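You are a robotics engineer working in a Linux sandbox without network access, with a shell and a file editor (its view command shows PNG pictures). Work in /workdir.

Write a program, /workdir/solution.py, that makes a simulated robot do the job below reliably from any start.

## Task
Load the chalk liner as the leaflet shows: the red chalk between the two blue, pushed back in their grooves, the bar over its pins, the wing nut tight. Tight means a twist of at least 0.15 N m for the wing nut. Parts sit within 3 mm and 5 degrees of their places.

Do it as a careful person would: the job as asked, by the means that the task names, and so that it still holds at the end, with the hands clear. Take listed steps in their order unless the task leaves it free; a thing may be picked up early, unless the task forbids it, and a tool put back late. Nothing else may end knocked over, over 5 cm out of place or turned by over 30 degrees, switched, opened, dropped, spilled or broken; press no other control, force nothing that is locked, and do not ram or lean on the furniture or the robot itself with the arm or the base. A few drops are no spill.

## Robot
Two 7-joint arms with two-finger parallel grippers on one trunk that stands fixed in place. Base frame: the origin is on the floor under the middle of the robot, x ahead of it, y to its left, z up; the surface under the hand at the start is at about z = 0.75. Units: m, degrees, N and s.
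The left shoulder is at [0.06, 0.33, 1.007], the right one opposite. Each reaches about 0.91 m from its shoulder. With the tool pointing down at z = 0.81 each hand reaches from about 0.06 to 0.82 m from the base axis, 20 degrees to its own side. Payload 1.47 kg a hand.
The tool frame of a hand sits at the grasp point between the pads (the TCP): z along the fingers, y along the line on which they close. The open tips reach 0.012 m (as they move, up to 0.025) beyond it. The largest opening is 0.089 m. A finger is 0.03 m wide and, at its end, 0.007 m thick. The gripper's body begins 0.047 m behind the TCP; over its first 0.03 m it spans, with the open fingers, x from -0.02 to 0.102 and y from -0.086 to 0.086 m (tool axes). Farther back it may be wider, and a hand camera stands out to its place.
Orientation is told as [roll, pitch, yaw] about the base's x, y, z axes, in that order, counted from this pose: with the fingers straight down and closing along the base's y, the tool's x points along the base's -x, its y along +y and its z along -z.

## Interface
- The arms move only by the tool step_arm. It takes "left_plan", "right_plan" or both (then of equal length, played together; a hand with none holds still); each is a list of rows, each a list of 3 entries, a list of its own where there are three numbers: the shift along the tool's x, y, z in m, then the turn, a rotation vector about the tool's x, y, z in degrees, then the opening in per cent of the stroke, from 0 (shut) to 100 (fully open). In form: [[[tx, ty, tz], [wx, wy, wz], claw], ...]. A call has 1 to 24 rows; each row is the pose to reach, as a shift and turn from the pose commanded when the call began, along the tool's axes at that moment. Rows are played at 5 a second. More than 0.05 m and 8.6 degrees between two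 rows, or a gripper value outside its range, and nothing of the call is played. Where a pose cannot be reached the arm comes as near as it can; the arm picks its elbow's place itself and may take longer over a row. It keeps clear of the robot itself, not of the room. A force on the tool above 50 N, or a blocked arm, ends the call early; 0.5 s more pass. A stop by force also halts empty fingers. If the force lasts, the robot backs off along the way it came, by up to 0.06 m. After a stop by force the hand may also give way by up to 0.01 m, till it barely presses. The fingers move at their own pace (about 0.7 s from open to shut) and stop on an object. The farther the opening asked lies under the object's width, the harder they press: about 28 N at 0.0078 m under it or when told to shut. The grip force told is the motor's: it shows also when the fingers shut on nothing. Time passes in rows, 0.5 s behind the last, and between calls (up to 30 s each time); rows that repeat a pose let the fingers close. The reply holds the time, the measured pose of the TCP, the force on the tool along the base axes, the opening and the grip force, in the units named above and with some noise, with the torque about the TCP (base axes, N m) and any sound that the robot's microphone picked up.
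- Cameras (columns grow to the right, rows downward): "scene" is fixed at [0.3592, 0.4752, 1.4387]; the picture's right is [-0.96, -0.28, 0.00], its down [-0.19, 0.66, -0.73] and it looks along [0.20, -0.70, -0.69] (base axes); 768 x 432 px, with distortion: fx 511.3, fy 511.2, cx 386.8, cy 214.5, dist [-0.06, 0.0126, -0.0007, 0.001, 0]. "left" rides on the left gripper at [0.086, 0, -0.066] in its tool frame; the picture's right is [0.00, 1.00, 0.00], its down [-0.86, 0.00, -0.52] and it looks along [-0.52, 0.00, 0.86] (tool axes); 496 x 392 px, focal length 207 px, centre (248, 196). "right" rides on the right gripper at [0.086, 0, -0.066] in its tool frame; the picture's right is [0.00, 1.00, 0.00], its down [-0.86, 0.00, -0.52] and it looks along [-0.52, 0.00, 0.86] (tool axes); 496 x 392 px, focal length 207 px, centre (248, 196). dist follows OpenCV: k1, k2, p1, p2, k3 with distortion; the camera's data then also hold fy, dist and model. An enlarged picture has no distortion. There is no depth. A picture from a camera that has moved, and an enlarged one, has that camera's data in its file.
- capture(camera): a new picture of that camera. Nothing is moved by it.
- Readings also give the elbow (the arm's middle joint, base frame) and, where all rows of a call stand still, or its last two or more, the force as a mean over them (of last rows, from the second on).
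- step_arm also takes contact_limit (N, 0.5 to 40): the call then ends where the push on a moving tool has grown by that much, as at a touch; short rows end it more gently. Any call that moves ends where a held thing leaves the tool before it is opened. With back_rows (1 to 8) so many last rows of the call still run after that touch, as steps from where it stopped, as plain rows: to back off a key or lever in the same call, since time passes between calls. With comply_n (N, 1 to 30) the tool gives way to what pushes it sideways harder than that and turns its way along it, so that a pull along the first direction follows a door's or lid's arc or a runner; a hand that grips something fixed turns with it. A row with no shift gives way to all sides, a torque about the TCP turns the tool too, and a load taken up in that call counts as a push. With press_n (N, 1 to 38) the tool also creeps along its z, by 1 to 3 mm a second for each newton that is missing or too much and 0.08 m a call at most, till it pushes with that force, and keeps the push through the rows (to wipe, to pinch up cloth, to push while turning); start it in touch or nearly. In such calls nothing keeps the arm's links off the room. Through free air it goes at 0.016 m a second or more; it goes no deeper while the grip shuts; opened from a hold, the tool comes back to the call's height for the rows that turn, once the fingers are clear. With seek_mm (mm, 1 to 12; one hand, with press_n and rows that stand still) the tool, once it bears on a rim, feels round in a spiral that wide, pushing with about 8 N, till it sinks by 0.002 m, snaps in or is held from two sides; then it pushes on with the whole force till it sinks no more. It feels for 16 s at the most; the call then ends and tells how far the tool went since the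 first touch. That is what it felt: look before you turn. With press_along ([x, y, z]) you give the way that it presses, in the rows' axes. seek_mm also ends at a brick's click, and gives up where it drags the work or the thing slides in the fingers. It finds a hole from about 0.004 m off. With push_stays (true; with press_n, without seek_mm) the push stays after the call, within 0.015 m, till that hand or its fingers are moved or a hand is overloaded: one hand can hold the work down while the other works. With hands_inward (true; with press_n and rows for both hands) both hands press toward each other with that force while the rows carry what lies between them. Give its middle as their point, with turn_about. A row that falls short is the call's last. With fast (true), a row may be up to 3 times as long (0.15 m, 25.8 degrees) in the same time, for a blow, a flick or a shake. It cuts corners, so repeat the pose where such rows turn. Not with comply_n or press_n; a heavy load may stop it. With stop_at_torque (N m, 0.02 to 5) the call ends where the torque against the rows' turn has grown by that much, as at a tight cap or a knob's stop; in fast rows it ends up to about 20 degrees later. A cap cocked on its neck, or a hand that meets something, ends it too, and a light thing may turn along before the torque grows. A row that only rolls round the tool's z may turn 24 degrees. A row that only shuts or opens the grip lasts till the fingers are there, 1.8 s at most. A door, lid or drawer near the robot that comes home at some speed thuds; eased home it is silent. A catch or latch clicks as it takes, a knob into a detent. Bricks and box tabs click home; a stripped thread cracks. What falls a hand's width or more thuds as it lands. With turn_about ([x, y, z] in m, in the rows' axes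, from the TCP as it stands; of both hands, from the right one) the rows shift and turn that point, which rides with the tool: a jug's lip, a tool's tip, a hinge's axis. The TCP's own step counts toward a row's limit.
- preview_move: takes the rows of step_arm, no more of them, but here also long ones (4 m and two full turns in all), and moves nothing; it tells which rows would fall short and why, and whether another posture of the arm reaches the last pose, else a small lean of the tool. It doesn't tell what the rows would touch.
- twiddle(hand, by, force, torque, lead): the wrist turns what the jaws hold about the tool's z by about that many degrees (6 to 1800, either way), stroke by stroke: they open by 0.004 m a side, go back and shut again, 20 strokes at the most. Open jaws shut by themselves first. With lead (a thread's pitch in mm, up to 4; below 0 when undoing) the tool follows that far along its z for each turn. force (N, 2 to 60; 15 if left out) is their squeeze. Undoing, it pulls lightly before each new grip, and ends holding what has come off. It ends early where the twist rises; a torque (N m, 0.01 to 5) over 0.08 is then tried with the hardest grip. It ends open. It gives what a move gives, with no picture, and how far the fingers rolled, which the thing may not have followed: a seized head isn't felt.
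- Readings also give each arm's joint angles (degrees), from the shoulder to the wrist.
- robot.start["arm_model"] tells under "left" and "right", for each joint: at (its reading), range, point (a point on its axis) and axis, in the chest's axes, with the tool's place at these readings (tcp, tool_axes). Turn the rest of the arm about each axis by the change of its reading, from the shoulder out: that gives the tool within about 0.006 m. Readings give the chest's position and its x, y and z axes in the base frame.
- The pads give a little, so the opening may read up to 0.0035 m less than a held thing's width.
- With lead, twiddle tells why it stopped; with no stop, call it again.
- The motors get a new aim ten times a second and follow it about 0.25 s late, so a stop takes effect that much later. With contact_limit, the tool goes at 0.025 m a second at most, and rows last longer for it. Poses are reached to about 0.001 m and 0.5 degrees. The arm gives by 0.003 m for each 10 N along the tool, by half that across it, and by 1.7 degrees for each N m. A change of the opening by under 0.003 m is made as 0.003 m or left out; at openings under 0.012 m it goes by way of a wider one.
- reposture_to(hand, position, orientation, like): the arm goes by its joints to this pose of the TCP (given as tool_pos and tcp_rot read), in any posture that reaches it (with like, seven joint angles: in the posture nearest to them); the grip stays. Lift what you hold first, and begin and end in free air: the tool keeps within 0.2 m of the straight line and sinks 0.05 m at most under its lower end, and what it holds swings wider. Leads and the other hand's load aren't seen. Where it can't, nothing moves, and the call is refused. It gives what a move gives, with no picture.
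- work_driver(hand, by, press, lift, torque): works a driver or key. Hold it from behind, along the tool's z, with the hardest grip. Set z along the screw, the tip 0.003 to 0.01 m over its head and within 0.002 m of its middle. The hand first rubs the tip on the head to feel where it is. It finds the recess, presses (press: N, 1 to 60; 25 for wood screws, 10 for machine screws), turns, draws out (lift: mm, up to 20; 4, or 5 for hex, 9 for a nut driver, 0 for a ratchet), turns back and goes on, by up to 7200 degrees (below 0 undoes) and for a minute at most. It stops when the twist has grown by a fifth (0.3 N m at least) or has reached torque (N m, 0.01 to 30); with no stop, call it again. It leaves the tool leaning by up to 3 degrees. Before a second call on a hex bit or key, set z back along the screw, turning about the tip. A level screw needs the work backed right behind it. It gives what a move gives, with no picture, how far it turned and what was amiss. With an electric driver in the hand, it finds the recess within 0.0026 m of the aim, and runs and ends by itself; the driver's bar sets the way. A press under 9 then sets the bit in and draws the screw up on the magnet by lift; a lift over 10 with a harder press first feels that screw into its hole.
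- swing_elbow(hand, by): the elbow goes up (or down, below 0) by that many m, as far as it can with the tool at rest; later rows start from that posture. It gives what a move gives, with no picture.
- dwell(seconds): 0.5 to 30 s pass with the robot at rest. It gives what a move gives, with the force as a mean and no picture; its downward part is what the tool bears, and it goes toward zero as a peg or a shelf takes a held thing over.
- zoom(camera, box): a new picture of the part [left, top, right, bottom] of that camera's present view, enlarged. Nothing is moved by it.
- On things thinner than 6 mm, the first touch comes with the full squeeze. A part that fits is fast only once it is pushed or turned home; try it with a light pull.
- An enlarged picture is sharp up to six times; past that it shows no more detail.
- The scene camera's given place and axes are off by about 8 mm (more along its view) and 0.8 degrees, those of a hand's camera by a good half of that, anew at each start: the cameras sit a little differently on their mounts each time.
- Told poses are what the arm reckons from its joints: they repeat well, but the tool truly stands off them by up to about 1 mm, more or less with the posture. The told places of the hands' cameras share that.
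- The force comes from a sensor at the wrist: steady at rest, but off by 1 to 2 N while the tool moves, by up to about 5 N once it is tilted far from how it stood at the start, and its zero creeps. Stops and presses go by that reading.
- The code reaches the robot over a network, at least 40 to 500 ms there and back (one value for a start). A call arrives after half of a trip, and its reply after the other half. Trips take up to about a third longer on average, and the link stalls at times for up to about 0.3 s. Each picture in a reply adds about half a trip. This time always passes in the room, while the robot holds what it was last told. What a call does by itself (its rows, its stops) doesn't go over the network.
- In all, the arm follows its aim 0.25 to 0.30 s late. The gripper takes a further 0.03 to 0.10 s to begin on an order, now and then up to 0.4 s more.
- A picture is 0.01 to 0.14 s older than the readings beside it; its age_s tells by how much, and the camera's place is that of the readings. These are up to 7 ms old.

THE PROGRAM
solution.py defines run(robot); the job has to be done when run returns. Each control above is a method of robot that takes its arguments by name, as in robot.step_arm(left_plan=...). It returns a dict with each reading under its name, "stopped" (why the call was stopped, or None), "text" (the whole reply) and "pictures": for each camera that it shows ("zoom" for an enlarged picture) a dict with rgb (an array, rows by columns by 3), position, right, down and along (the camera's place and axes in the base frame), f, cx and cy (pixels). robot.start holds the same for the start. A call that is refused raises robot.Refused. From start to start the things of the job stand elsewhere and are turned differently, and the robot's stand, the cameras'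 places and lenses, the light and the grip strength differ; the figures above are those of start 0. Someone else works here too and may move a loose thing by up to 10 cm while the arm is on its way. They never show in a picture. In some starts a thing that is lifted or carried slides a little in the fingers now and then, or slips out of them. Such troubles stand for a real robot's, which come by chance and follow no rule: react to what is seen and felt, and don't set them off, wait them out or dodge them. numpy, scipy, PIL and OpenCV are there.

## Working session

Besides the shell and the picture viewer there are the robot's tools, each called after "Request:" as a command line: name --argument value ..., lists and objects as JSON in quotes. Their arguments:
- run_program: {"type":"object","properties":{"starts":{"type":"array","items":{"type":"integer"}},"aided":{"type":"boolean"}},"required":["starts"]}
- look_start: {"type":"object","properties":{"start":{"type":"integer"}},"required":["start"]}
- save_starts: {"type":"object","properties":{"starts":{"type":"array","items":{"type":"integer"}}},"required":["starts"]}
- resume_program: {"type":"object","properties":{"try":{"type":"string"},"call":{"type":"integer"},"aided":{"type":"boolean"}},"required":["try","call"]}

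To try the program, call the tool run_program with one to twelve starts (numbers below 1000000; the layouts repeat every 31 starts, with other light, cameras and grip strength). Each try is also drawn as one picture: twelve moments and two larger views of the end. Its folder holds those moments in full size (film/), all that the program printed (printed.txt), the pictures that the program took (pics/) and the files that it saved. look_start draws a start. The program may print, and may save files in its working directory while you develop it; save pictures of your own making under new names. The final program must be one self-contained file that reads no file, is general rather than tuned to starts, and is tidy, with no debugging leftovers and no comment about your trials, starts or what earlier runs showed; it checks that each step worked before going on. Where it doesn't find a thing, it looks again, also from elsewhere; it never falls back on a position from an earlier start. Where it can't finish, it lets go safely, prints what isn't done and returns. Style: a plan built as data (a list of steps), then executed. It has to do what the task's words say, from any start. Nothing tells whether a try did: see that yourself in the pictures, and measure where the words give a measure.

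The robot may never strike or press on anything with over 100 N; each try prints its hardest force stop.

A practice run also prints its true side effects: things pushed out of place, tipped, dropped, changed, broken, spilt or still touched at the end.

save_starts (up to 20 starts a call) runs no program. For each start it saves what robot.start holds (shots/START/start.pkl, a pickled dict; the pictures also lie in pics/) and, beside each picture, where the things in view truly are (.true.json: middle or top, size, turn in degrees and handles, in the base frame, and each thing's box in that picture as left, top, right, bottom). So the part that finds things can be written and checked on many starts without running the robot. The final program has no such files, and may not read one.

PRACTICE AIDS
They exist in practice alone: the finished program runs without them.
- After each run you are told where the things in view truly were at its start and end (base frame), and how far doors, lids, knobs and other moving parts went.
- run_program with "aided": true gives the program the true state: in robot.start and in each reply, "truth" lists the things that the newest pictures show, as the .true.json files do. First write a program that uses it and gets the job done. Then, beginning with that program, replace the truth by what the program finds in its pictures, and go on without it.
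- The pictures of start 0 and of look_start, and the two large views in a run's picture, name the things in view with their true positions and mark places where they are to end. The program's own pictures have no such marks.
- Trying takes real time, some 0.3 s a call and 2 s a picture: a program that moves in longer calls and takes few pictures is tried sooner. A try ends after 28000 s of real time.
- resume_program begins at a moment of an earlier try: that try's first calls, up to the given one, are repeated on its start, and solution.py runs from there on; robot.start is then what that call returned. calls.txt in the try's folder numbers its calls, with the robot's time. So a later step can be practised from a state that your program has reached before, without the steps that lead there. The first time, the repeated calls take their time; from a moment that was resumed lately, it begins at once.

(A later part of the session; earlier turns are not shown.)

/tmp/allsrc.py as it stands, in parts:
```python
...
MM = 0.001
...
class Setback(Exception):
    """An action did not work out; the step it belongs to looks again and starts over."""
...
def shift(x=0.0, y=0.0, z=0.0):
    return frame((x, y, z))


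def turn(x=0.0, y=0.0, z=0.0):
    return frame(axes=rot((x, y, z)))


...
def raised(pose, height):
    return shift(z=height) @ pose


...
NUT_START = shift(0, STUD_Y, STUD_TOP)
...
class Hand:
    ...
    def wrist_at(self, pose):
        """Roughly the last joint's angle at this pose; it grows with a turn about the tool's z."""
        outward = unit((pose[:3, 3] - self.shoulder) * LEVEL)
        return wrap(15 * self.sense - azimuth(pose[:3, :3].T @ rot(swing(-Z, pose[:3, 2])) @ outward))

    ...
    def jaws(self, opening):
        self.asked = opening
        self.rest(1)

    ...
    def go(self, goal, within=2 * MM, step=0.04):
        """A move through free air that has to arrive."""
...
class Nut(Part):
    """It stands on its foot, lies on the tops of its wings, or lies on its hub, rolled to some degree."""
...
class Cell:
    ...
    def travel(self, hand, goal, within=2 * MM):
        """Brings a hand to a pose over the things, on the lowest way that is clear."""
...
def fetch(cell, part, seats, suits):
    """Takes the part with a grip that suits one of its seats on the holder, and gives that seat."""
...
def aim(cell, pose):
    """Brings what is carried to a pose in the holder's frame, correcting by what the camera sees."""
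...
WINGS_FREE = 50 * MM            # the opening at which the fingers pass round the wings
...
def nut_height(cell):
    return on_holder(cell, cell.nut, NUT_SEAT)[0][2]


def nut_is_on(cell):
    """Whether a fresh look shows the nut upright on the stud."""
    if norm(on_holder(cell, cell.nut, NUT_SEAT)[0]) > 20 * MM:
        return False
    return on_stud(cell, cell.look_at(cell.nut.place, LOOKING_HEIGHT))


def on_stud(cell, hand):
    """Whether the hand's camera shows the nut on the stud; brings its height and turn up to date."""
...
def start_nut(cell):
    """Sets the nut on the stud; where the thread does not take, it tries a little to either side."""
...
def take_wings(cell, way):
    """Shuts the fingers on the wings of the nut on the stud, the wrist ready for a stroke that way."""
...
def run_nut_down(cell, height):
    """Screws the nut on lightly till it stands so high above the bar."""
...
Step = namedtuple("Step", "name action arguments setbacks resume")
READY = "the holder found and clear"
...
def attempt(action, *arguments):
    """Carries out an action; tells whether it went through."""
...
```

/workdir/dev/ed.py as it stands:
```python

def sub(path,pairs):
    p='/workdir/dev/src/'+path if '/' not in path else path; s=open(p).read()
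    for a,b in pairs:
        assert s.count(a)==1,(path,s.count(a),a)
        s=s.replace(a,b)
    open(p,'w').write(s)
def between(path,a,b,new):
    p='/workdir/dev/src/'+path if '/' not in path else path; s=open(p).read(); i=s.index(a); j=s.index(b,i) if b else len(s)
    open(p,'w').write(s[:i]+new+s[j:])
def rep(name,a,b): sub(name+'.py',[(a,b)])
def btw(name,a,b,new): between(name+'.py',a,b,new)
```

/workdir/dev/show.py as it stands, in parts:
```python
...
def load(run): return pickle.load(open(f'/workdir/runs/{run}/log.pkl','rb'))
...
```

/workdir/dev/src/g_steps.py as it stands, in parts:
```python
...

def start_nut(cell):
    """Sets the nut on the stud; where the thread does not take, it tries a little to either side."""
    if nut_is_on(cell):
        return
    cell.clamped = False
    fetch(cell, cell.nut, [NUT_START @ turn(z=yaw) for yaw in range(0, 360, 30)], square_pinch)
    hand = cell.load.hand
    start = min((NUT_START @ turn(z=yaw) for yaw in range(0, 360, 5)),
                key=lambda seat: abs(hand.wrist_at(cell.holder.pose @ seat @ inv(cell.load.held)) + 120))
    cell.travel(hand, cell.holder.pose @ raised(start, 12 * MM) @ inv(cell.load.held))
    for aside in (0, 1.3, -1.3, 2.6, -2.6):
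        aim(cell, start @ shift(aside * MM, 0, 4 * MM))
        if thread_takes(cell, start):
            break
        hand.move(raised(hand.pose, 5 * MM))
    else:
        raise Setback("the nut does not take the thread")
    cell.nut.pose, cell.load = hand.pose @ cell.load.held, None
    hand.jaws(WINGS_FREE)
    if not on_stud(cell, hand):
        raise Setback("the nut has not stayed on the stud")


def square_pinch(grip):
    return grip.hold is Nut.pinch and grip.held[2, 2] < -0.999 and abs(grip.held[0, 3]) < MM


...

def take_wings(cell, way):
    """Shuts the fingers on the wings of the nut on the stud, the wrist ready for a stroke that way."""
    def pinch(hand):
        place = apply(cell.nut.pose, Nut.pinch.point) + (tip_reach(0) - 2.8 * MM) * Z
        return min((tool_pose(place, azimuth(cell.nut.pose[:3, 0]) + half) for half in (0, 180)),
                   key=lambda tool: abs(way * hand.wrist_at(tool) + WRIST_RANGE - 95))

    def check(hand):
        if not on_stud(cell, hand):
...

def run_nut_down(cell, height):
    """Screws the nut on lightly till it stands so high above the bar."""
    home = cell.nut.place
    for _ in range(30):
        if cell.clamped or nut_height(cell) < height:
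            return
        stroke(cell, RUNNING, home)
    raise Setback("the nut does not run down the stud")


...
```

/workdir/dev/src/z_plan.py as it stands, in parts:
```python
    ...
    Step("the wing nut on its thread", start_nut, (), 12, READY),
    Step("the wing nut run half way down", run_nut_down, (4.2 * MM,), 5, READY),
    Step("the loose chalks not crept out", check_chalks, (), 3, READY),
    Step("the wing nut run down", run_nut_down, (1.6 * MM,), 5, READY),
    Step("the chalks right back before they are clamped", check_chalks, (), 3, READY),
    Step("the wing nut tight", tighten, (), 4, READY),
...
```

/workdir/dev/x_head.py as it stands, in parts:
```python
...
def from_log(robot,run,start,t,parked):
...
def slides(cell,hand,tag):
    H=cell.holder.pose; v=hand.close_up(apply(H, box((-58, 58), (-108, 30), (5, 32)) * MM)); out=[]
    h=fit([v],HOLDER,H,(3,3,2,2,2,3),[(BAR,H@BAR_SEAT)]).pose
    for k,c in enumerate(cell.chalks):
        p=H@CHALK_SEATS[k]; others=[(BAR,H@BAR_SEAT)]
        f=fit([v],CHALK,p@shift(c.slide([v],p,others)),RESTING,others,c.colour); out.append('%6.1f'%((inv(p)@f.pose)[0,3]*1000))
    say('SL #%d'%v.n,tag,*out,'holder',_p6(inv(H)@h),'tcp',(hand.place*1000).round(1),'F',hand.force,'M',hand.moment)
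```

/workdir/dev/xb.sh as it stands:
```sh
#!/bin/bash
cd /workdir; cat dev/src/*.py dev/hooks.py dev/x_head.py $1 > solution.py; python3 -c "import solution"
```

```bash
cd /workdir; cat dev/src/a_geom.py
```

```text
"""Load the chalk liner: three chalks into their grooves, the bar over its pins, the wing nut tight.

The job is a list of steps (PLAN, at the end of this file).  Each step is a loop of look, act and
look again, so a part that was moved, slid in the fingers or fell is found anew and fetched.
Things are found by fitting the edges of their shapes to the hand cameras' pictures.
Units are metres, degrees and newtons; a pose is a 4 x 4 matrix in the base frame.
"""
from collections import Counter, namedtuple
from functools import lru_cache, partial
from itertools import cycle, islice, product

import cv2
import numpy as np
from numpy.linalg import inv, norm
from scipy.ndimage import gaussian_filter1d
from scipy.optimize import least_squares
from scipy.spatial import ConvexHull
from scipy.spatial.transform import Rotation

MM = 0.001
X, Y, Z = np.eye(3)
LEVEL = X + Y       # times a vector: its level part


class Setback(Exception):
    """An action did not work out; the step it belongs to looks again and starts over."""


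# ---------------------------------------------------------------------------------- poses

def rot(vector):
    return Rotation.from_rotvec(np.asarray(vector, float), degrees=True).as_matrix()


def rotvec(matrix):
    return Rotation.from_matrix(matrix[:3, :3]).as_rotvec(degrees=True)


def frame(place=(0, 0, 0), axes=np.eye(3)):
    pose = np.eye(4)
    pose[:3, :3], pose[:3, 3] = axes, place
    return pose


def shift(x=0.0, y=0.0, z=0.0):
    return frame((x, y, z))


def turn(x=0.0, y=0.0, z=0.0):
    return frame(axes=rot((x, y, z)))


def apply(pose, points):
    return np.asarray(points) @ pose[:3, :3].T + pose[:3, 3]


def unit(vector):
    return vector / (norm(vector, axis=-1, keepdims=True) + 1e-12)


def wrap(angle, period=360.0):
    return (angle + period / 2) % period - period / 2


def azimuth(vector):
    return float(np.degrees(np.arctan2(vector[1], vector[0])))


def angle_between(a, b):
    return float(np.degrees(np.arctan2(norm(np.cross(a, b)), a @ b)))


def swing(a, b):
    """The shortest turn (a rotation vector) from direction a to direction b."""
    return unit(np.cross(a, b)) * angle_between(a, b)


def raised(pose, height):
    return shift(z=height) @ pose


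DOWN = turn(y=180)      # the tool with its fingers straight down, closing along y


def tool_pose(place, yaw):
    return frame(place) @ turn(z=yaw) @ DOWN


# --------------------------------------------------------------------------------- shapes

def box(xs, ys, zs):
    return np.array(list(product(xs, ys, zs)), float)


def ring(x, y, z, radius, count=24):
    a = np.arange(count) * 2 * np.pi / count
    return np.c_[x + radius * np.cos(a), y + radius * np.sin(a), np.full(count, z)]


def lathe(x, y, *profile):
    """A round body about an upright axis, from (radius, height) pairs."""
    return np.vstack([ring(x, y, z, radius) for radius, z in profile])


def mirrored(outline):
    return list(outline) + [(-x, y) for x, y in outline]


def rounded(outline, top, radius):
    """A slab with rounded edges, which stands out from the outline by their radius."""
    bend = [(radius * np.cos(a), radius * (1 - np.sin(a))) for a in np.radians((0, 30, 60, 90))]
    return np.vstack([ring(x, y, z, out, 12) for x, y in outline for out, up in bend for z in (up, top - up)])


class Shape:
    """A union of convex solids, each given by its corners in mm, with points along its edges.

    holes are (x, y, z, radius) of round openings in a face that looks along +z (or along -z
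    where the radius is negative).
    """

    def __init__(self, solids, spacing=2.0, holes=()):
        self.corners = [np.asarray(solid, float) * MM for solid in solids]
        self.points = np.vstack(self.corners)
        self.low, self.high = self.points.min(axis=0), self.points.max(axis=0)
        self.middle = (self.low + self.high) / 2
        self.boxes = [(corners.min(axis=0), corners.max(axis=0)) for corners in self.corners]
        hulls = [ConvexHull(corners) for corners in self.corners]
        self.planes = [np.unique(hull.equations.round(7), axis=0) for hull in hulls]
        rows = [row for hull in hulls for row in self._edge_points(hull, spacing * MM)]
        for x, y, z, radius in holes:
            rim = ring(0, 0, 0, 1.0, 20)
            rows += [np.r_[(np.array([x, y, z]) + abs(radius) * r) * MM, np.cross(Z, r),
                           np.sign(radius) * Z, np.sign(radius) * Z, 1] for r in rim]
        rows = np.array(rows)
        at, one, other = rows[:, 0:3], rows[:, 6:9], rows[:, 9:12]
        aside = 0.2 * MM * (one - other)
        seam = (self.distance(at + aside) < -1e-5) | (self.distance(at - aside) < -1e-5)
        rows = rows[~seam & (self.distance(at) > -1e-5)]
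        self.at, self.along, self.one, self.other = np.split(rows[:, :12], 4, axis=1)
        self.sharp = rows[:, 12] > 0

    @staticmethod
    def _edge_points(hull, spacing):
        """Rows of: a point, the edge's direction, the two faces' normals, whether it is sharp."""
        for face, neighbours in enumerate(hull.neighbors):
            for k, neighbour in enumerate(neighbours):
                one, other = hull.equations[face, :3], hull.equations[neighbour, :3]
                if neighbour < face or one @ other > 0.9999:
                    continue
                a, b = hull.points[np.delete(hull.simplices[face], k)]
                count = max(1, round(norm(b - a) / spacing))
                for t in (np.arange(count) + 0.5) / count:
                    yield np.r_[a + (b - a) * t, unit(b - a), one, other, one @ other < 0.8]

    def distance(self, points, enough=MM):
        """A lower bound on each point's distance from the shape, up to enough; negative inside."""
        least = np.full(len(points), enough)
        for (low, high), p in zip(self.boxes, self.planes):
            near = ((points > low - enough) & (points < high + enough)).all(axis=1)
            least[near] = np.minimum(least[near], (points[near] @ p[:, :3].T + p[:, 3]).max(axis=1))
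        return least

    def height(self, points):
        """The shape's top over or under each point; minus infinity beside it."""
        tops = []
        for p in self.planes:
            beyond = points[:, :2] @ p[:, :2].T + p[:, 3]
            up = p[:, 2] > 1e-6
            top = (-beyond[:, up] / p[up, 2]).min(axis=1)
            tops.append(np.where((beyond + top[:, None] * p[:, 2]).max(axis=1) < 1e-6, top, -np.inf))
        return np.max(tops, axis=0)

    def hides(self, eye, points):
        """Which of the points lie behind the shape as seen from eye."""
        hidden = np.zeros(len(points), bool)
        rays = points - eye
        for (low, high), p in zip(self.boxes, self.planes):
            near = norm(np.cross(unit(rays), (low + high) / 2 - eye), axis=1) < norm(high - low) / 2
            start = p[:, :3] @ eye + p[:, 3] + 0.1 * MM
            rate = rays[near] @ p[:, :3].T
            t = -start / np.where(np.abs(rate) < 1e-12, 1e-12, rate)
            enters = np.where(rate < 0, t, 0.0).max(axis=1)
            hidden[near] |= enters < np.where(rate >= 0, t, 1.0).min(axis=1).clip(max=1.0)
        return hidden

    def edges_seen(self, eye):
        """Indices of the edge points that face eye, and which of them lie on an outline."""
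        one = ((eye - self.at) * self.one).sum(axis=1) > 0
        other = ((eye - self.at) * self.other).sum(axis=1) > 0
        index = np.nonzero((one != other) | (self.sharp & one))[0]
        index = index[~self.hides(eye, self.at[index])]
        return index, (one != other)[index]


def gap(shape, pose, other, other_pose, enough=15 * MM):
    """The room between two shapes, as far as it is less than enough."""
    room = enough
    apart = norm(apply(pose, shape.middle) - apply(other_pose, other.middle))
    if apart > (norm(shape.high - shape.low) + norm(other.high - other.low)) / 2 + enough:
        return room
    for one, two, between in ((shape, other, inv(other_pose) @ pose), (other, shape, inv(pose) @ other_pose)):
        points = apply(between, np.r_[one.at, one.points])
        points = points[((points > two.low - enough) & (points < two.high + enough)).all(axis=1)]
        if len(points):
            room = min(room, two.distance(points, enough).min())
    return room


# The board's frame: the middle of the mat on the board's top, x toward the rim and the leaflet.
BOARD_THICKNESS = 12 * MM
MAT_HALF, MAT_TOP = np.array([65, 120]) * MM, 1 * MM
MAT = Shape([box((-65, 65), (-120, 120), (0.4, 1))], spacing=6)
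BOARD = Shape(
    [box((-90, 130), (-275, 265), (-12, 0)), box((122, 130), (-275, 265), (0, 16)),
     box((-65, 65), (-120, 120), (0, 1))]
    + [box((-68, 68), (y - 4, y + 4), (0, 8)) for y in (-235, -185)]
    + [box((x + side * 6, x + side * 8.5), (y - 4, y + 4), (8, 12))
       for x, y, side in product((-44, 1, 46), (-235, -185), (-1, 1))]
    + [box((x - 4, x + 4), (162, 228), (0, 8)) for x in (-40, 30)], spacing=8)
SURROUNDINGS = Shape(
    [box((-900, 900), (-900, 900), (-100, -12)),
     [(x, y, z) for x, z in ((135, -12), (330, 255), (330, -12)) for y in (-290, 290)]], spacing=500)

# The holder's frame: under the middle of its head's rear edge, y along the handle.
HOLDER_TOP, GROOVE_FLOOR, GROOVE_END, GROOVE_PITCH = 16 * MM, 10 * MM, -22 * MM, 35 * MM
STUD_Y, STUD_TOP = -13 * MM, 36 * MM
HEAD = rounded(mirrored([(48.5, -68.4), (48.5, -1.6)]), 16.1, 1.6)
HOLDER = Shape(
    [HEAD.clip(max=(99, 99, 10)), HEAD.clip(min=(-99, -22, 10)), box((-48, 48), (-5.1, -0.3), (15, 20))]
    + [HEAD.clip((left, -99, 10), (right, -22, 99))
       for left, right in ((-99, -40.3), (-29.7, -5.3), (5.3, 29.7), (40.3, 99))]
    + [rounded(mirrored(outline), 16, 2.8) for outline in (
        [(47.5, -2.8), (13.8, 6.4)], [(11, 0), (8.5, 41)], [(8.5, 41), (11.7, 93), (10.2, 99), (4, 103.3)])]
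    + [lathe(x, -13, (2.5, 15), (2.5, 31.3), (1.6, 32.3)) for x in (-35, 35)]
    + [lathe(0, -13, (3, 15), (3, 35.1), (2.1, 36.1))],
    holes=[(0, 92.8, 16.1, 2.8)])

# A chalk's frame: its middle, x along it.
CHALK_HALF, CHALK_RADIUS = 40 * MM, 5 * MM
CHALK = Shape([lathe(0, 0, (4.4, -40), (5, -39.3), (5, 39.3), (4.4, 40))[:, ::-1]])

# The bar's frame: its middle, x along it, the holes toward +y.
BAR_HALF, BAR_HOLES_Y = np.array([50, 22.5, 4]) * MM, 9.5 * MM
BAR = Shape([box((-50, 50), (-22.5, 22.5), (-4, 4))],
            holes=[(x, 9.5, 4, radius) for x, radius in ((-35, 3.1), (0, 3.6), (35, 3.1))])

# The nut's frame: the middle of its foot, z along its bore, x from wing to wing.
WING_TIP = np.array([17.4, 0, 10.5]) * MM
WING = [(5.2, 1.8), (11.3, 3.3), (17.4, 10.3), (16.8, 15.6), (15.2, 17.3), (11.6, 17.3), (4.6, 8.6)]
NUT = Shape([lathe(0, 0, (6.5, 0), (5.2, 9))]
            + [[(side * r, y, z) for r, z in WING for y in (-1.4, 1.4)] for side in (-1, 1)],
            spacing=1.0, holes=[(0, 0, 9, 3.2), (0, 0, 0, -3.2)])

# Where the parts belong, in the holder's frame.
CHALK_SEATS = [shift(x, GROOVE_END - CHALK_HALF, GROOVE_FLOOR + CHALK_RADIUS) @ turn(z=90)
               for x in (-GROOVE_PITCH, 0, GROOVE_PITCH)]
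BAR_SEAT = shift(0, STUD_Y - BAR_HOLES_Y, GROOVE_FLOOR + 2 * CHALK_RADIUS + BAR_HALF[2])
NUT_SEAT = shift(0, STUD_Y, BAR_SEAT[2, 3] + BAR_HALF[2])
NUT_START = shift(0, STUD_Y, STUD_TOP)

# The gripper, in the tool's frame.
STROKE, FINGER_HALF = 88.8 * MM, 15.3 * MM
GIVE = 0.55 * MM    # by how much the arm and its drives give along the tool for each newton
GRIPPER = Shape([box((-20, 102), (-86, 86), (-77, -47)), box((-30, 118), (-60, 60), (-110, -66)),
                 box((-50, 50), (-50, 50), (-290, -110))], spacing=15)
CAMERA = frame((0.0865, 0, -0.0664), rot((0, -31.14, 0)) @ rot((0, 0, 90)))


def tip_reach(opening):
    """How far the fingertips stand beyond the TCP; they swing on an arc as they open."""
    return float(np.interp(opening, np.array([0, 10, 20, 35, 50, 70, 89]) * MM,
                           np.array([24.2, 24.8, 24.9, 24.3, 22.7, 18.5, 13]) * MM))


@lru_cache(maxsize=None)
def fingers(opening):
    """The fingers and their links at an opening in whole mm."""
    half, tip = FINGER_HALF / MM, tip_reach(opening * MM) / MM
    return Shape([box((-width, width), side * (opening / 2 + np.array([inner, outer])), (tip - back, tip - front))
                  for side in (-1, 1)
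                  for width, inner, outer, front, back in ((half, 0, 7, 0, 62), (half, 0, 13, 17, 62),
                                                           (18, 0, 20, 40, 72), (18, -4, 34, 55, 85))], spacing=3)


def fingers_at(opening):
    return fingers(round(opening / MM))
```

```bash
cd /workdir; cat dev/src/c_view.py; grep -v on_holder runs/046_start19/printed.txt | tail -20
```

```text
# -------------------------------------------------------------------------------- pictures

class View:
    """A picture with its camera; for a hand camera also the tool's pose and the fingers."""

    def __init__(self, picture, mount=None, opening=None, balance=1.0):
        self.rgb = (picture["rgb"] * balance).astype(np.float32)
        u, _, v = np.linalg.svd(np.c_[picture["right"], picture["down"], picture["along"]])
        self.told = frame(picture["position"], u @ v)
        self.pose = self.told if mount is None else self.told @ mount
        self.f, self.centre = picture["f"], np.array([picture["cx"], picture["cy"]]) - 0.5
        self.tool = self.told @ inv(CAMERA)
        self.fingers = [] if opening is None else [(fingers_at(opening), self.tool)]

    @property
    def eye(self):
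        return self.pose[:3, 3]

    def project(self, points):
        seen = apply(inv(self.pose), points)
        return seen[..., :2] / seen[..., 2:].clip(min=1e-3) * self.f + self.centre

    def on_level(self, pixels, height):
        """Where the rays through these pixels meet a level plane."""
        rays = np.c_[(np.atleast_2d(pixels) - self.centre) / self.f, np.ones(len(np.atleast_2d(pixels)))]
        rays = rays @ self.pose[:3, :3].T
        return self.eye + rays * ((height - self.eye[2]) / rays[:, 2:].clip(max=-1e-3))

    def inside(self, pixels, margin=1.0):
        return ((pixels >= margin) & (pixels <= np.array(self.rgb.shape[1::-1]) - 1 - margin)).all(axis=-1)

    def sees(self, points, others=()):
        """Which points are in the picture, and behind neither the fingers nor the other things."""
        seen = self.inside(self.project(points))
        for shape, pose in [*self.fingers, *others]:
            back = inv(pose)
            seen &= ~shape.hides(apply(back, self.eye), apply(back, points))
        return seen

    def detail(self, point):
        """Pixels to the metre at a point; none where it is not seen."""
        return self.sees(point[None])[0] * self.f / norm(point - self.eye)

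    def sample(self, image, pixels):
        pixels = np.asarray(pixels, np.float32)
        return cv2.remap(image, pixels[..., 0], pixels[..., 1], cv2.INTER_LINEAR,
                         borderMode=cv2.BORDER_REPLICATE)

    def colours(self, points, others=()):
        """The picture's colours at those of the points that it shows."""
        pixels = self.project(points[self.sees(points, others)])
        return self.sample(self.rgb, pixels[None])[0] if len(pixels) else np.zeros((0, 3))

    def from_above(self, image, corner, counts, pitch, height):
        """The image laid flat on a level plane (rows along x), and where it is known."""
        x, y = np.meshgrid(*(corner[k] + np.arange(counts[k]) * pitch for k in (0, 1)), indexing="ij")
        pixels = self.project(np.stack([x, y, np.full_like(x, height)], axis=-1))
        clear = np.ones(self.rgb.shape[:2], np.float32)
        for shape, pose in self.fingers:
            for corners in shape.corners:
                outline = self.project(apply(pose, corners)).clip(-5000, 5000).astype(np.int32)
                cv2.fillConvexPoly(clear, cv2.convexHull(outline), 0)
        return self.sample(image, pixels), self.inside(pixels) & (self.sample(clear, pixels) > 0.99)


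def ramp(value, low, high):
    return np.clip((value - low) / (high - low), 0, 1).astype(np.float32)


def tint(rgb, one, other):
    """By how much one colour channel exceeds another, whatever the brightness."""
    return (rgb[..., one] - rgb[..., other]) / (rgb[..., one] + rgb[..., other] + 20)


def green(rgb):
    return ramp(tint(rgb, 1, 0), 0.0, 0.06) * ramp(tint(rgb, 1, 2), -0.06, -0.02)


def red(rgb):
    return ramp(tint(rgb, 0, 1), 0.20, 0.30) * ramp(tint(rgb, 1, 2), 0.22, 0.14) * ramp(rgb[..., 0], 50, 80)


def blue(rgb):
    return ramp(tint(rgb, 2, 0), 0.12, 0.24) * ramp(tint(rgb, 2, 1), 0.04, 0.10)


def brass(rgb):
    return ramp(tint(rgb, 1, 2), 0.24, 0.33) * ramp(tint(rgb, 0, 1), 0.26, 0.20)


def colour_balance(views, board):
    """Factors on red, green and blue that give the board's bare wood its usual tint."""
    bare = apply(board, box((-80, 80, 100), np.arange(-150, 151, 10), (0,)) * MM)
    rgb = np.vstack([view.colours(bare) for view in views]) + 1
    return np.array([1, 1, np.clip(np.median(rgb[:, 1] / rgb[:, 2]) / 1.41, 0.8, 1.25)])


# -------------------------------------------------------------------- fitting shapes' edges

Fit = namedtuple("Fit", "pose score count")
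Edges = namedtuple("Edges", "points pixels normals slope scale offsets weights")
CONTRAST = np.array([[0.33, 0.33, 0.33], [1.0, -1.0, 0.0], [0.5, 0.5, -1.0]], np.float32).T
PEAKS = 4


def find_edges(view, shape, pose, reach, others=(), colour=None):
    """Looks across each of the shape's visible edge points for edges in the picture.

    Gives up to PEAKS offsets (m) with weights for each point, and slope: how far the point moves
    across its edge for a shift in space.  With colour, an outline has to have that colour inside.
    """
    index, outline = shape.edges_seen(apply(inv(pose), view.eye))
    points = apply(pose, shape.at[index])
    seen = view.sees(points, others)
    index, outline, points = index[seen], outline[seen], points[seen]
    if not len(index):
        return None
    pixels = view.project(points)
    scale = norm(points - view.eye, axis=1) / view.f
    tangents = unit(view.project(points + 1e-4 * shape.along[index] @ pose[:3, :3].T) - pixels)
    normals = tangents[:, ::-1] * (1, -1)
    slope = np.stack([((view.project(points + 1e-5 * axis) - pixels) * normals).sum(axis=1)
                      for axis in np.eye(3)], axis=1) * scale[:, None] / 1e-5
    outward = (shape.one[index] + shape.other[index]) @ pose[:3, :3].T
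    sign = np.where((slope * outward).sum(axis=1) < 0, -1.0, 1.0)[:, None]
    normals, slope = normals * sign, slope * sign

    span = int(np.clip(reach / np.median(scale), 2, 70)) + 4
    steps = np.arange(-span, span + 0.25, 0.5)
    lines = pixels[:, None] + normals[:, None] * steps[:, None]
    profile = np.mean([view.sample(view.rgb, lines + side * tangents[:, None]) for side in (-1, 0, 1)], axis=0)
    plain = profile * colour(profile)[..., None] if colour in (red, blue) else profile
    change = 2 * norm(gaussian_filter1d(plain, 1.8, axis=1, order=1) @ CONTRAST, axis=2)
    strength = change / (gaussian_filter1d(profile.mean(axis=2), 4, axis=1) + 20)
    strength = strength ** 2 / (strength ** 2 + 0.04 ** 2)
    if colour is not None:
        within = gaussian_filter1d(colour(profile), 1.5, axis=1)
        drop = (np.roll(within, 5, axis=1) - np.roll(within, -5, axis=1)).clip(0, 1)
        strength *= np.where(outline[:, None], 0.3 + 0.7 * drop, 1.0)
    before, after = np.roll(change, 1, axis=1), np.roll(change, -1, axis=1)
    strength *= (change > before) & (change >= after) & (np.abs(steps) < span - 2) & view.inside(lines, 2)
    exact = steps + 0.25 * (before - after) / (before + after - 2 * change).clip(max=-1e-6)
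    best = np.argsort(-strength * (1 - 0.3 * np.abs(steps) / span), axis=1)[:, :PEAKS]
    return Edges(points, pixels, normals, slope, scale,
                 np.take_along_axis(exact, best, 1) * scale[:, None], np.take_along_axis(strength, best, 1))


def agreement(edges, moved, width):
    """How well each peak matches its edge point after that has moved across by so much."""
    width = np.maximum(width, 0.8 * edges.scale)[:, None]
    return edges.weights * np.exp(-0.5 * ((moved[..., None] - edges.offsets) / width) ** 2)


def fit(views, shape, pose, slack, others=(), colour=None, axes=np.eye(3), pivot=None, rounds=4):
    """Moves a shape till its edges lie on those in the pictures.

    slack holds how far off it may be: three shifts (mm) along and three turns about the axes.
    """
    slack = np.asarray(slack, float) * np.repeat([MM, np.pi / 180], 3)
    pivot = shape.middle if pivot is None else pivot
    random, total = np.random.default_rng(0), np.zeros(6)
    score, count = 0.0, 0
    for stage in range(rounds):
        centre, spread = apply(pose, pivot), 0.3 ** stage
        radius = norm(shape.at - pivot, axis=1).max()
        reach = spread * (norm(slack[:3]) + 0.7 * radius * slack[3:].max()) + 0.7 * MM
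        found = [find_edges(view, shape, pose, reach, others, colour) for view in views]
        found = [edges for edges in found if edges]
        if not found:
            return Fit(pose, 0.0, 0)
        edges = Edges(*(np.concatenate(field) for field in zip(*found)))
        effect = np.c_[edges.slope @ axes, np.cross(edges.points - centre, edges.slope) @ axes] * slack
        width = max(0.12 * reach, 0.15 * MM)
        some = Edges(*(field[::1 + len(effect) // 300] for field in edges))
        trials = np.r_[np.zeros((1, 6)), random.uniform(-spread, spread, (500, 6))]
        merit = agreement(some, trials @ effect[::1 + len(effect) // 300].T, 1.5 * width).max(axis=2).sum(axis=1)
        results = [settle(edges, effect, trial, total, width) for trial in trials[np.argsort(-merit)[:4]]]
        score, step = max(results, key=lambda result: result[0])
        total, count = total + step, len(effect)
        step = step * slack
        pose = frame(centre + axes @ step[:3], rot(np.degrees(axes @ step[3:]))) @ frame(-centre) @ pose
    return Fit(pose, score, count)


def best_of(fits):
    return max(fits, key=lambda one: one.score)


def settle(edges, effect, step, total, width):
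    """Reweighted least squares from one guess; gives the mean agreement and the step."""
    for narrowing in (1.5, 1.2, 1, 1, 0.8, 0.7, 0.6, 0.6):
        match = agreement(edges, effect @ step, width * narrowing)
        best = match.argmax(axis=1)[:, None]
        weight = np.take_along_axis(match, best, 1) / np.maximum(width, edges.scale)[:, None] ** 2
        target = np.take_along_axis(edges.offsets, best, 1)[:, 0]
        step = np.linalg.solve(effect.T @ (effect * weight) + 4 * np.eye(6),
                               (effect * weight).T @ target - 4 * total)
    return float(agreement(edges, effect @ step, max(width, 0.25 * MM)).max(axis=1).mean()), step


def edge_directions(image, known):
    """Two layers: how clear an edge each pixel is, times cosine and sine of twice its direction."""
    image = cv2.GaussianBlur(image, (0, 0), 0.7)
    channels = (image @ CONTRAST) / (image.mean(axis=2, keepdims=True) + 20)
    down, across = (cv2.Sobel(channels, cv2.CV_32F, *order) / 8 for order in ((0, 1), (1, 0)))
    whole = (down ** 2 + across ** 2).sum(axis=2) + 0.02 ** 2
    known = cv2.erode(known.astype(np.uint8), np.ones((5, 5), np.uint8))
    return [(layer.sum(axis=2) / whole * known).astype(np.float32)
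            for layer in (across ** 2 - down ** 2, -2 * down * across)]


def best_matches(layers, draw, yaws, corner, pitch, count):
    """Slides a turned pattern over top-down layers; gives the best (score, x, y, yaw) apart."""
    best = np.full(layers[0].shape, -np.inf, np.float32)
    best_yaw = np.zeros_like(best)
    for yaw in yaws:
        score = sum(cv2.filter2D(layer, -1, pattern, borderType=cv2.BORDER_CONSTANT)
                    for layer, pattern in zip(layers, draw(yaw)))
        best_yaw[score > best] = yaw
        best = np.maximum(best, score)
    matches = []
    for _ in range(count):
        i, j = np.unravel_index(best.argmax(), best.shape)
        matches.append((float(best[i, j]), corner[0] + i * pitch, corner[1] + j * pitch, float(best_yaw[i, j])))
        cv2.circle(best, (int(j), int(i)), int(0.008 / pitch), -1e6, -1)
    return matches


def find_mat(views, height):
    """The green mat's pose, roughly: the best green rectangle of its size within reach."""
    corner, pitch, counts = (0.2, -0.6), 4 * MM, (200, 300)
    laid = [view.from_above(green(view.rgb), corner, counts, pitch, height) for view in views]
    layer = sum((2 * image - 1) * known for image, known in laid) / np.maximum(sum(known * 1.0 for _, known in laid), 1)
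    grid = np.stack(np.meshgrid(*[np.arange(-42, 43) * pitch] * 2, indexing="ij"), axis=-1)

    def draw(yaw):
        out = (np.abs(grid @ rot(Z * yaw)[:2, :2]) - MAT_HALF).max(axis=-1)
        inner, outer = (out < 0) & (out > -0.016), (out > 0) & (out < 0.016)
        return [(inner / inner.sum() - outer / outer.sum()).astype(np.float32) / 2]

    score, x, y, yaw = best_matches([layer.astype(np.float32)], draw, range(-60, 61, 4), corner, pitch, 1)[0]
    return Fit(shift(x, y, height - MAT_TOP) @ turn(z=yaw), score, 0)


def calibrate(views, board):
    """The camera's true mounting and the board's pose, from several views of the mat's edges.

    The board's height is taken as known.  Also gives the edges' median miss in pixels.
    """
    def unpack(v):
        return (frame(v[:3] * MM, rot(v[3:6] / 10)),
                frame(board[:3, 3] + np.r_[v[6:8], 0] * MM, rot(Z * v[8] / 10) @ board[:3, :3]))

    def misses(v):
        mount, pose = unpack(v)
        rows = []
        for view, (points, pixels, normals) in zip(views, marks):
            view.pose = view.told @ mount
            rows.append(((view.project(apply(pose, points)) - pixels) * normals).sum(axis=1))
        return np.concatenate(rows + [v[:6] * 0.05])

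    marks = []
    for view in views:
        own = fit([view], MAT, board, (20, 20, 12, 1.5, 1.5, 5), colour=green)
        edges = find_edges(view, MAT, own.pose, 1 * MM, colour=green)
        if edges is None or own.score < 0.25:
            marks.append((np.zeros((0, 3)), np.zeros((0, 2)), np.zeros((0, 2))))
            continue
        good = (edges.weights[:, 0] > 0.6) & (np.abs(edges.offsets[:, 0]) < 1.5 * edges.scale)
        pixels = edges.pixels + edges.normals * (edges.offsets[:, :1] / edges.scale[:, None])
        marks.append((apply(inv(own.pose), edges.points[good]), pixels[good], edges.normals[good]))
    if sum(len(points) > 30 for points, _, _ in marks) < 3:
        raise Setback("the mat is not seen well enough to calibrate the camera")
    result = least_squares(misses, np.zeros(9), loss="soft_l1", f_scale=0.5)
    return (*unpack(result.x), float(np.median(np.abs(misses(result.x)))))
[ 334.2] SL #0 before -0.7 1.1 -1    0.9   -0.4    0.1 holder 0.3 0.1 0.2 -0.0 -0.1 0.1 tcp [626.6 -37.4 839.4] F [-0.2 -0.1 -0.1] M [-0.01 -0.01 -0.01]
[ 336.2] SL #1    after    0.7   -0.1    0.0 holder 0.2 0.1 0.2 0.1 0.1 0.0 tcp [626.5 -37.4 839.6] F [-0.23 -0.17  0.01] M [-0.01 -0.02  0.  ]
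[ 336.2]   see holder #2 score 0.72 n 280 moved [0.2 0.  0.1] at 625.7 -26.9 763.9 -0.4 0.1 0.6
[ 336.2]   on_stud #3 True score 0.67 n 190 0.5 1.4 8.0 0.1 -0.2 69.5 h 6.59 holder 625.7 -26.9 763.9 -0.4 0.1 0.6
```

```bash
cd /workdir; cp -r dev/src /tmp/src_046; cat > /tmp/e1.py <<'EOF'
import sys; sys.path.insert(0,'/workdir/dev')
from ed import *
btw('g_steps','def start_nut(cell):','def take_wings(cell, way):','''def start_nut(cell):
    """Holds the nut just over the stud and lets it settle onto the thread by its own weight.

    Pushed on by the stiff arm, it would jerk the light holder as the thread takes, and the chalks with it.
    """
    if nut_is_on(cell):
        return
    cell.clamped = False
    fetch(cell, cell.nut, [NUT_START @ turn(z=yaw) for yaw in range(0, 360, 30)], square_pinch)
    hand = cell.load.hand
    start = min((NUT_START @ turn(z=yaw) for yaw in range(0, 360, 5)),
                key=lambda seat: abs(hand.wrist_at(cell.holder.pose @ seat @ inv(cell.load.held)) + 120))
    cell.travel(hand, cell.holder.pose @ raised(start, 12 * MM) @ inv(cell.load.held))
    aim(cell, raised(start, 6 * MM))
    aim(cell, raised(start, 2.5 * MM))
    cell.nut.pose, cell.load = hand.pose @ cell.load.held, None
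    hand.jaws(WINGS_FREE)
    if not on_stud(cell, hand):
        raise Setback("the nut has not stayed on the stud")


def square_pinch(grip):
    return grip.hold is Nut.pinch and grip.held[2, 2] < -0.999 and abs(grip.held[0, 3]) < MM


''')
rep('z_plan','''    Step("the wing nut run half way down", run_nut_down, (4.2 * MM,), 5, READY),
    Step("the loose chalks not crept out", check_chalks, (), 3, READY),
    Step("the wing nut run down", run_nut_down, (1.6 * MM,), 5, READY),
''','''    Step("the chalks not shaken out", check_chalks, (), 3, READY),
    Step("the wing nut run down", run_nut_down, (), 6, READY),
''')
rep('g_steps','''def run_nut_down(cell, height):
    """Screws the nut on lightly till it stands so high above the bar."""''','''def run_nut_down(cell):
    """Screws the nut on lightly till it stands just above the bar."""''')
rep('g_steps','nut_height(cell) < height:','nut_height(cell) < 1.6 * MM:')
EOF
python3 /tmp/e1.py
cat > dev/x9.py <<'EOF'
def _run(robot):
    cell=from_log(robot,'036_start19',19,328,['right']); hand=cell.left; hand.asked=0
    bx,by,bz=OFF
    hand.go(shift(bx*MM,by*MM,bz*MM)@hand.pose,0.4*MM); slides(cell,hand,'before %s %s %s'%(bx,by,bz))
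    cell.nut.pose=cell.holder.pose@NUT_START@turn(z=70)
    hand.jaws(WINGS_FREE); slides(cell,hand,'   after'); on_stud(cell,hand)
    if GO:
        for a in (check_chalks,run_nut_down,check_chalks,tighten,check_all,hands_clear): attempt(a,cell)
OFF=(-0.7,1.1,1); GO=True
EOF
dev/xb.sh dev/x9.py; grep -n "held\|see holder\|lower\|play" runs/036_start19/printed.txt | awk -F'[][]' '$2>310 && $2<335' | cut -c1-200 | head -20
```

```text
156:[ 320.0]   held #61 -1.4 -0.2 35.6 -0.9 -179.8 -0.7 score ['0.54'] w 2.7 [-16.  67.  60.  63. -55.  77. -53.]
157:[ 326.0]   see holder #62 score 0.72 n 328 moved [-0.9 -0.2  0.1] at 625.5 -26.9 763.8 -0.4 -0.1 0.6
158:[ 326.0]   held #62 -1.4 -0.2 36.1 -1.3 -179.8 -0.3 score ['0.72', '0.41'] w 2.7 [ 10.  55.  40.  66. -34.  70. 118.]
159:[ 328.6]   see holder #63 score 0.74 n 266 moved [ 0.2 -0.2  0.2] at 625.7 -27.1 763.9 -0.5 -0.2 0.7
160:[ 328.6]   held #63 -1.4 -0.2 36.3 -1.8 -179.8 -0.1 score ['0.74', '0.44'] w 2.7 [ 10.  56.  40.  65. -34.  70. 118.]
161:[ 332.3]     play [0. 0. 0.] z 840.9 F [-0.2  -0.2  -0.03]
163:[ 334.6]   lower ended 3.2 above
```

Request:
resume_program --try "036_start19" --call 226 --aided true

```text
start 19: the program ran to its end; ended at 621 s after 218 calls; force stops 0; side effects: none; picture: runs/047_start19/film.png
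truly, at the start (base frame, m): blue chalk middle [0.626, -0.235, 0.775], turned -90.0 degrees; red chalk middle [0.581, -0.235, 0.775], turned -90.0 degrees; blue chalk middle [0.671, -0.235, 0.775], turned -90.0 degrees; clamp bar middle [0.62, 0.17, 0.774], turned 180.0 degrees; wing nut middle [0.715, 0.17, 0.771], turned -90.0 degrees; liner holder middle [0.625, -0.008, 0.781], turned 180.0 degrees; liner parts board middle [0.645, -0.03, 0.764], turned -90.0 degrees; stationery drawer middle [0.414, 0.05, 0.637], slid to 0.0 (shut 0.0, open 0.27); index card middle [0.71, 0.37, 0.751], turned -87.0 degrees
truly, at the end (base frame, m): blue chalk middle [0.594, -0.094, 0.778], turned 93.0 degrees; red chalk middle [0.628, -0.093, 0.778], turned 93.0 degrees; blue chalk middle [0.663, -0.091, 0.778], turned 92.0 degrees; clamp bar middle [0.627, -0.053, 0.787], turned -177.0 degrees; wing nut middle [0.626, -0.044, 0.8], turned 40.0 degrees; manila folder cover middle [0.776, -0.521, 0.759], turned to -0.0 degrees (shut 0.0, open 182.0); manila folder middle [0.779, -0.508, 0.757], turned -97.0 degrees; white-clipped folder cover middle [0.789, -0.508, 0.766], turned to -0.0 degrees (shut 0.0, open 182.0); navy folder cover middle [0.777, -0.548, 0.754], turned to -0.0 degrees (shut 0.0, open 182.0); navy folder middle [0.782, -0.535, 0.752], turned -97.0 degrees; white-clipped folder middle [0.795, -0.495, 0.763], turned -98.0 degrees; rubber stamp middle [0.81, 0.38, 0.789], turned -85.0 degrees; cleaning drawer middle [0.413, -0.75, 0.637], slid to 0.0 (shut 0.0, open 0.27)
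truly, parts that move: stationery drawer slides from 0 (shut) to 270 (open) mm: 0 at the start, 0 to 0 on the way, 0 at the end; manila folder cover turns from 0 (shut) to 182 (open) degrees: -0 at the start, -0 to -0 on the way, -0 at the end; white-clipped folder cover turns from 0 (shut) to 182 (open) degrees: -0 at the start, -0 to -0 on the way, -0 at the end; navy folder cover turns from 0 (shut) to 182 (open) degrees: -0 at the start, -0 to -0 on the way, -0 at the end; cleaning drawer slides from 0 (shut) to 270 (open) mm: 0 at the start, 0 to 0 on the way, 0 at the end
.0
[ 588.1]   see holder #40 score 0.72 n 361 moved [0.2 0.5 0.2] at 628.3 -36.9 763.8 -0.3 -0.1 -0.0
[ 588.1]   on_holder wing nut [ 0.06 -0.66 -1.35] 42.8
[ 588.1]   on_stud #41 True score 0.63 n 188 0.6 0.3 1.1 -0.4 -0.3 43.7 h 0.53 holder 628.3 -36.9 763.8 -0.3 -0.1 -0.0
[ 595.0] STOP left stopped in row 3 (left hand): the torque grew by the amount asked; the commanded pose is now the measured one at [630.6 -50.4 825.7] F [-1.7 -0.1  2.1] M [ 0.11 -0.05 -0.04]
[ 595.0]   spin 180 {'press_n': 28, 'stop_at_torque': 0.3} wrist -77 -> -73 moved [1.  0.1 0.1] z 825.7 F [-1.7 -0.1  2.1] M [ 0.11 -0.05 -0.04] w 2.7
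[ 595.0]     ease z 825.7 F [-1.7 -0.1  2.1] M [ 0.11 -0.05 -0.04]
[ 598.8] == check_all ()
[ 598.8]   on_holder blue chalk [-0.07 -0.82 -0.14] 0.6
[ 601.6]   see holder #42 score 0.73 n 326 moved [-1.1  1.1 -0. ] at 625.1 -32.0 763.8 -0.3 0.1 2.8
[ 601.6]   see blue chalk #42 True score 0.89 n 66 moved [ 0.2  0.1 -0.3] at 593.3 -96.2 778.8 0.0 -0.0 92.8
[ 601.6]   on_holder blue chalk [ 0.18 -0.7  -0.41] 0.3
[ 601.6]   on_holder red chalk [ 0.05 -0.72 -0.23] 0.7
[ 603.7]   see holder #43 score 0.77 n 360 moved [0.2 0.1 0. ] at 625.3 -31.9 763.8 -0.3 0.1 2.8
[ 603.7]   see red chalk #43 True score 0.75 n 80 moved [-0.2  0.2 -0.1] at 628.3 -94.3 778.7 0.0 0.0 -86.7
[ 603.7]   on_holder red chalk [-0.1  -0.52 -0.34] 0.6
[ 603.7]   on_holder blue chalk [ 0.2  -0.66 -0.28] 0.6
[ 605.6]   see holder #44 score 0.75 n 435 moved [0.4 0.2 0.1] at 625.7 -31.7 763.9 -0.1 0.1 2.8
[ 605.6]   see blue chalk #44 True score 0.80 n 80 moved [-0.1  0.1  0.3] at 663.8 -92.5 778.9 -0.0 -0.0 -86.9
[ 605.6]   on_holder blue chalk [ 0.07 -0.54 -0.01] 0.3
[ 605.6]   on_holder bar [ 0.39 -0.25 -0.01] 0.6
[ 607.5]   see holder #45 score 0.76 n 452 moved [ 0.  -0.  -0.2] at 625.7 -31.8 763.7 -0.1 0.2 2.8
[ 607.5]   see bar #45 True score 0.81 n 226 moved [ 0.1  0.1 -0.1] at 627.4 -54.4 787.7 0.1 0.0 3.3
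[ 607.5]   on_holder bar [ 0.47 -0.19 -0.06] 0.5
[ 607.5]   on_holder wing nut [ 0.45 -0.02 -1.16] 40.0
[ 609.7]   see holder #46 score 0.71 n 436 moved [ 0.3 -0.5  0.1] at 626.0 -32.3 763.8 -0.3 0.0 2.7
[ 609.7]   on_holder wing nut [ 0.45 -0.02 -1.16] 40.0
[ 609.7]   on_stud #47 True score 0.64 n 205 -0.1 -0.1 0.5 0.2 0.8 37.8 h 0.51 holder 626.0 -32.3 763.8 -0.3 0.0 2.7
[ 609.7]   on_holder wing nut [0.   0.   0.51] 37.8
[ 609.7] == hands_clear ()
[ 620.6]   reposture left [-10.2, -10.0, -12.7, 120.9, -2.0, 68.7, -112.1] -> [-112.2, 48.4, 112.2, 117.4, -43.9, 86.8, -77.3]
```

```bash
cd /workdir; grep -E "SL|on_stud|spin 1|==|setback|STOP" runs/047_start19/printed.txt | cut -c1-190 | head -60
```

```text
[ 334.2] SL #0 before -0.7 1.1 1    1.0   -0.6   -0.0 holder 0.4 0.2 0.3 -0.0 -0.1 0.1 tcp [626.2 -37.  841.7] F [-0.5 -0.2 -0.5] M [ 0.01 -0.04  0.01]
[ 336.2] SL #1    after    0.7   -0.0    0.0 holder 0.3 0.2 0.2 -0.1 -0.1 0.0 tcp [626.3 -36.9 842. ] F [-0.19 -0.15  0.03] M [ 0.01 -0.01  0.01]
[ 336.2]   on_stud #3 True score 0.67 n 189 0.6 1.5 8.1 0.2 -0.4 69.3 h 6.55 holder 625.7 -27.0 763.9 -0.4 0.1 0.6
[ 336.2] == check_chalks ()
[ 342.2] == run_nut_down ()
[ 344.3]   on_stud #8 True score 0.68 n 206 0.2 0.5 7.4 0.3 0.3 69.4 h 6.77 holder 625.8 -26.6 763.8 -0.5 -0.2 0.6
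[ 348.0]   on_stud #10 True score 0.68 n 190 0.5 1.4 7.6 0.2 0.0 69.3 h 6.22 holder 625.7 -27.2 763.9 -0.3 -0.0 0.6
[ 356.6]   spin 180 {'press_n': 12, 'stop_at_torque': 0.12} wrist -119 -> 56 moved [ 1.1  1.1 -0.8] z 832.0 F [-2.3  4.8 11.1] M [0.22 0.03 0.02] w 2.7
[ 365.1]   on_stud #12 True score 0.63 n 189 0.1 0.8 6.5 -0.4 0.4 -109.7 h 5.80 holder 626.0 -29.1 763.9 -0.3 0.2 0.0
[ 372.9]   spin 180 {'press_n': 12, 'stop_at_torque': 0.12} wrist -117 -> 57 moved [ 1.7  1.7 -0.7] z 831.5 F [-2.7  5.3 11.1] M [-0.05  0.08  0.01] w 2.7
[ 381.7]   on_stud #14 True score 0.66 n 189 0.4 1.3 6.8 0.1 -0.2 71.1 h 5.46 holder 626.0 -30.8 763.9 -0.4 0.2 -0.1
[ 390.3]   spin 180 {'press_n': 12, 'stop_at_torque': 0.12} wrist -115 -> 57 moved [ 1.   0.1 -0.3] z 831.6 F [-2.1  3.8 10.3] M [0.07 0.06 0.02] w 2.7
[ 397.4]   on_stud #16 True score 0.67 n 190 0.5 1.4 6.4 0.3 0.0 -107.4 h 5.03 holder 626.9 -32.5 763.7 -0.3 0.1 -0.9
[ 406.6]   spin 180 {'press_n': 12, 'stop_at_torque': 0.12} wrist -113 -> 58 moved [ 2.2  1.3 -0.5] z 831.1 F [-2.7  2.2 11.3] M [0.11 0.04 0.01] w 2.7
[ 415.3]   on_stud #18 True score 0.66 n 190 0.3 1.4 5.8 -0.2 -0.2 74.0 h 4.47 holder 627.9 -33.8 763.7 -0.2 0.2 -1.7
[ 423.6]   spin 180 {'press_n': 12, 'stop_at_torque': 0.12} wrist -112 -> 58 moved [ 1.6  0.7 -0.7] z 831.1 F [-3.3  3.3 11.6] M [-0.06  0.07  0.02] w 2.7
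[ 432.8]   on_stud #20 True score 0.63 n 189 0.4 1.0 5.3 0.1 0.0 -108.0 h 4.25 holder 623.9 -29.7 763.7 -0.1 0.1 1.1
[ 440.2]   spin 180 {'press_n': 12, 'stop_at_torque': 0.12} wrist -111 -> 58 moved [ 1.3  0.3 -0.3] z 830.0 F [-3.1  3.7 11.9] M [0.18 0.04 0.02] w 2.7
[ 449.1]   on_stud #22 True score 0.64 n 189 0.4 1.4 4.8 0.1 -0.1 73.0 h 3.41 holder 624.1 -31.0 763.8 -0.2 0.0 0.8
[ 457.7]   spin 180 {'press_n': 12, 'stop_at_torque': 0.12} wrist -109 -> 59 moved [ 1.4 -0.3 -0.5] z 829.4 F [-3.8  3.1 10.7] M [0.25 0.   0.03] w 2.7
[ 466.4]   on_stud #24 True score 0.64 n 190 0.4 1.6 3.9 0.0 0.0 -105.5 h 2.32 holder 625.0 -32.5 763.9 -0.3 0.1 0.2
[ 474.8]   spin 180 {'press_n': 12, 'stop_at_torque': 0.12} wrist -110 -> 59 moved [ 1.7  1.2 -0.4] z 828.4 F [-1.4  3.1 10.4] M [-0.05 -0.01  0.02] w 2.7
[ 483.6]   on_stud #26 True score 0.64 n 187 0.0 0.9 3.1 0.5 0.5 75.7 h 2.27 holder 626.5 -33.9 763.8 -0.3 -0.0 -0.3
[ 492.3]   spin 180 {'press_n': 12, 'stop_at_torque': 0.12} wrist -109 -> 59 moved [ 1.6  0.4 -0.7] z 828.3 F [-0.9  0.9  9.4] M [0.1  0.   0.02] w 2.7
[ 501.0]   on_stud #28 True score 0.64 n 187 0.3 1.5 3.2 0.0 -0.0 -103.2 h 1.88 holder 627.8 -35.0 763.7 -0.3 0.0 -0.9
[ 510.1]   spin 180 {'press_n': 12, 'stop_at_torque': 0.12} wrist -109 -> 59 moved [ 1.4  0.5 -0.5] z 827.6 F [-2.4  3.  10.5] M [-0.02  0.    0.02] w 2.7
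[ 517.9] == check_chalks ()
[ 523.5] == tighten ()
[ 529.1]   on_stud #33 True score 0.62 n 206 0.2 0.5 2.0 0.1 -0.3 78.6 h 1.43 holder 624.6 -31.5 763.7 -0.4 -0.1 -2.0
[ 532.6]   on_stud #35 True score 0.61 n 190 0.5 1.4 2.5 0.0 -0.0 78.4 h 1.09 holder 624.4 -31.8 763.9 -0.5 -0.2 -1.9
[ 544.7]   spin 180 {'press_n': 28, 'stop_at_torque': 0.3} wrist -108 -> 59 moved [ 1.5  0.7 -1.2] z 826.2 F [-7.5  6.2 28.1] M [0.19 0.18 0.01] w 2.7
[ 554.5]   on_stud #37 True score 0.59 n 189 0.2 0.9 1.6 -0.7 0.3 -101.5 h 0.72 holder 625.3 -33.0 763.7 -0.2 -0.1 -1.1
[ 565.7]   spin 180 {'press_n': 28, 'stop_at_torque': 0.3} wrist -109 -> 58 moved [ 2.3  0.9 -0.6] z 825.6 F [-6.1  8.3 27.3] M [-0.1   0.16  0.04] w 2.7
[ 575.6]   on_stud #39 True score 0.63 n 190 0.2 1.1 1.2 0.4 0.6 78.4 h 0.24 holder 625.3 -35.6 763.6 -0.2 -0.1 -0.1
[ 583.9] STOP left stopped in row 6 (left hand): the torque grew by the amount asked; the commanded pose is now the measured one at [627.2 -49.9 825.5] F [-1.8  0.6  2.4] M [ 0.11 -0.03 -0.0
[ 583.9]   spin 180 {'press_n': 28, 'stop_at_torque': 0.3} wrist -110 -> -76 moved [ 1.4 -0.6 -0.2] z 825.5 F [-1.8  0.6  2.4] M [ 0.11 -0.03 -0.03] w 3.2
[ 588.1]   on_stud #41 True score 0.63 n 188 0.6 0.3 1.1 -0.4 -0.3 43.7 h 0.53 holder 628.3 -36.9 763.8 -0.3 -0.1 -0.0
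[ 595.0] STOP left stopped in row 3 (left hand): the torque grew by the amount asked; the commanded pose is now the measured one at [630.6 -50.4 825.7] F [-1.7 -0.1  2.1] M [ 0.11 -0.05 -0.0
[ 595.0]   spin 180 {'press_n': 28, 'stop_at_torque': 0.3} wrist -77 -> -73 moved [1.  0.1 0.1] z 825.7 F [-1.7 -0.1  2.1] M [ 0.11 -0.05 -0.04] w 2.7
[ 598.8] == check_all ()
[ 609.7]   on_stud #47 True score 0.64 n 205 -0.1 -0.1 0.5 0.2 0.8 37.8 h 0.51 holder 626.0 -32.3 763.8 -0.3 0.0 2.7
[ 609.7] == hands_clear ()
```

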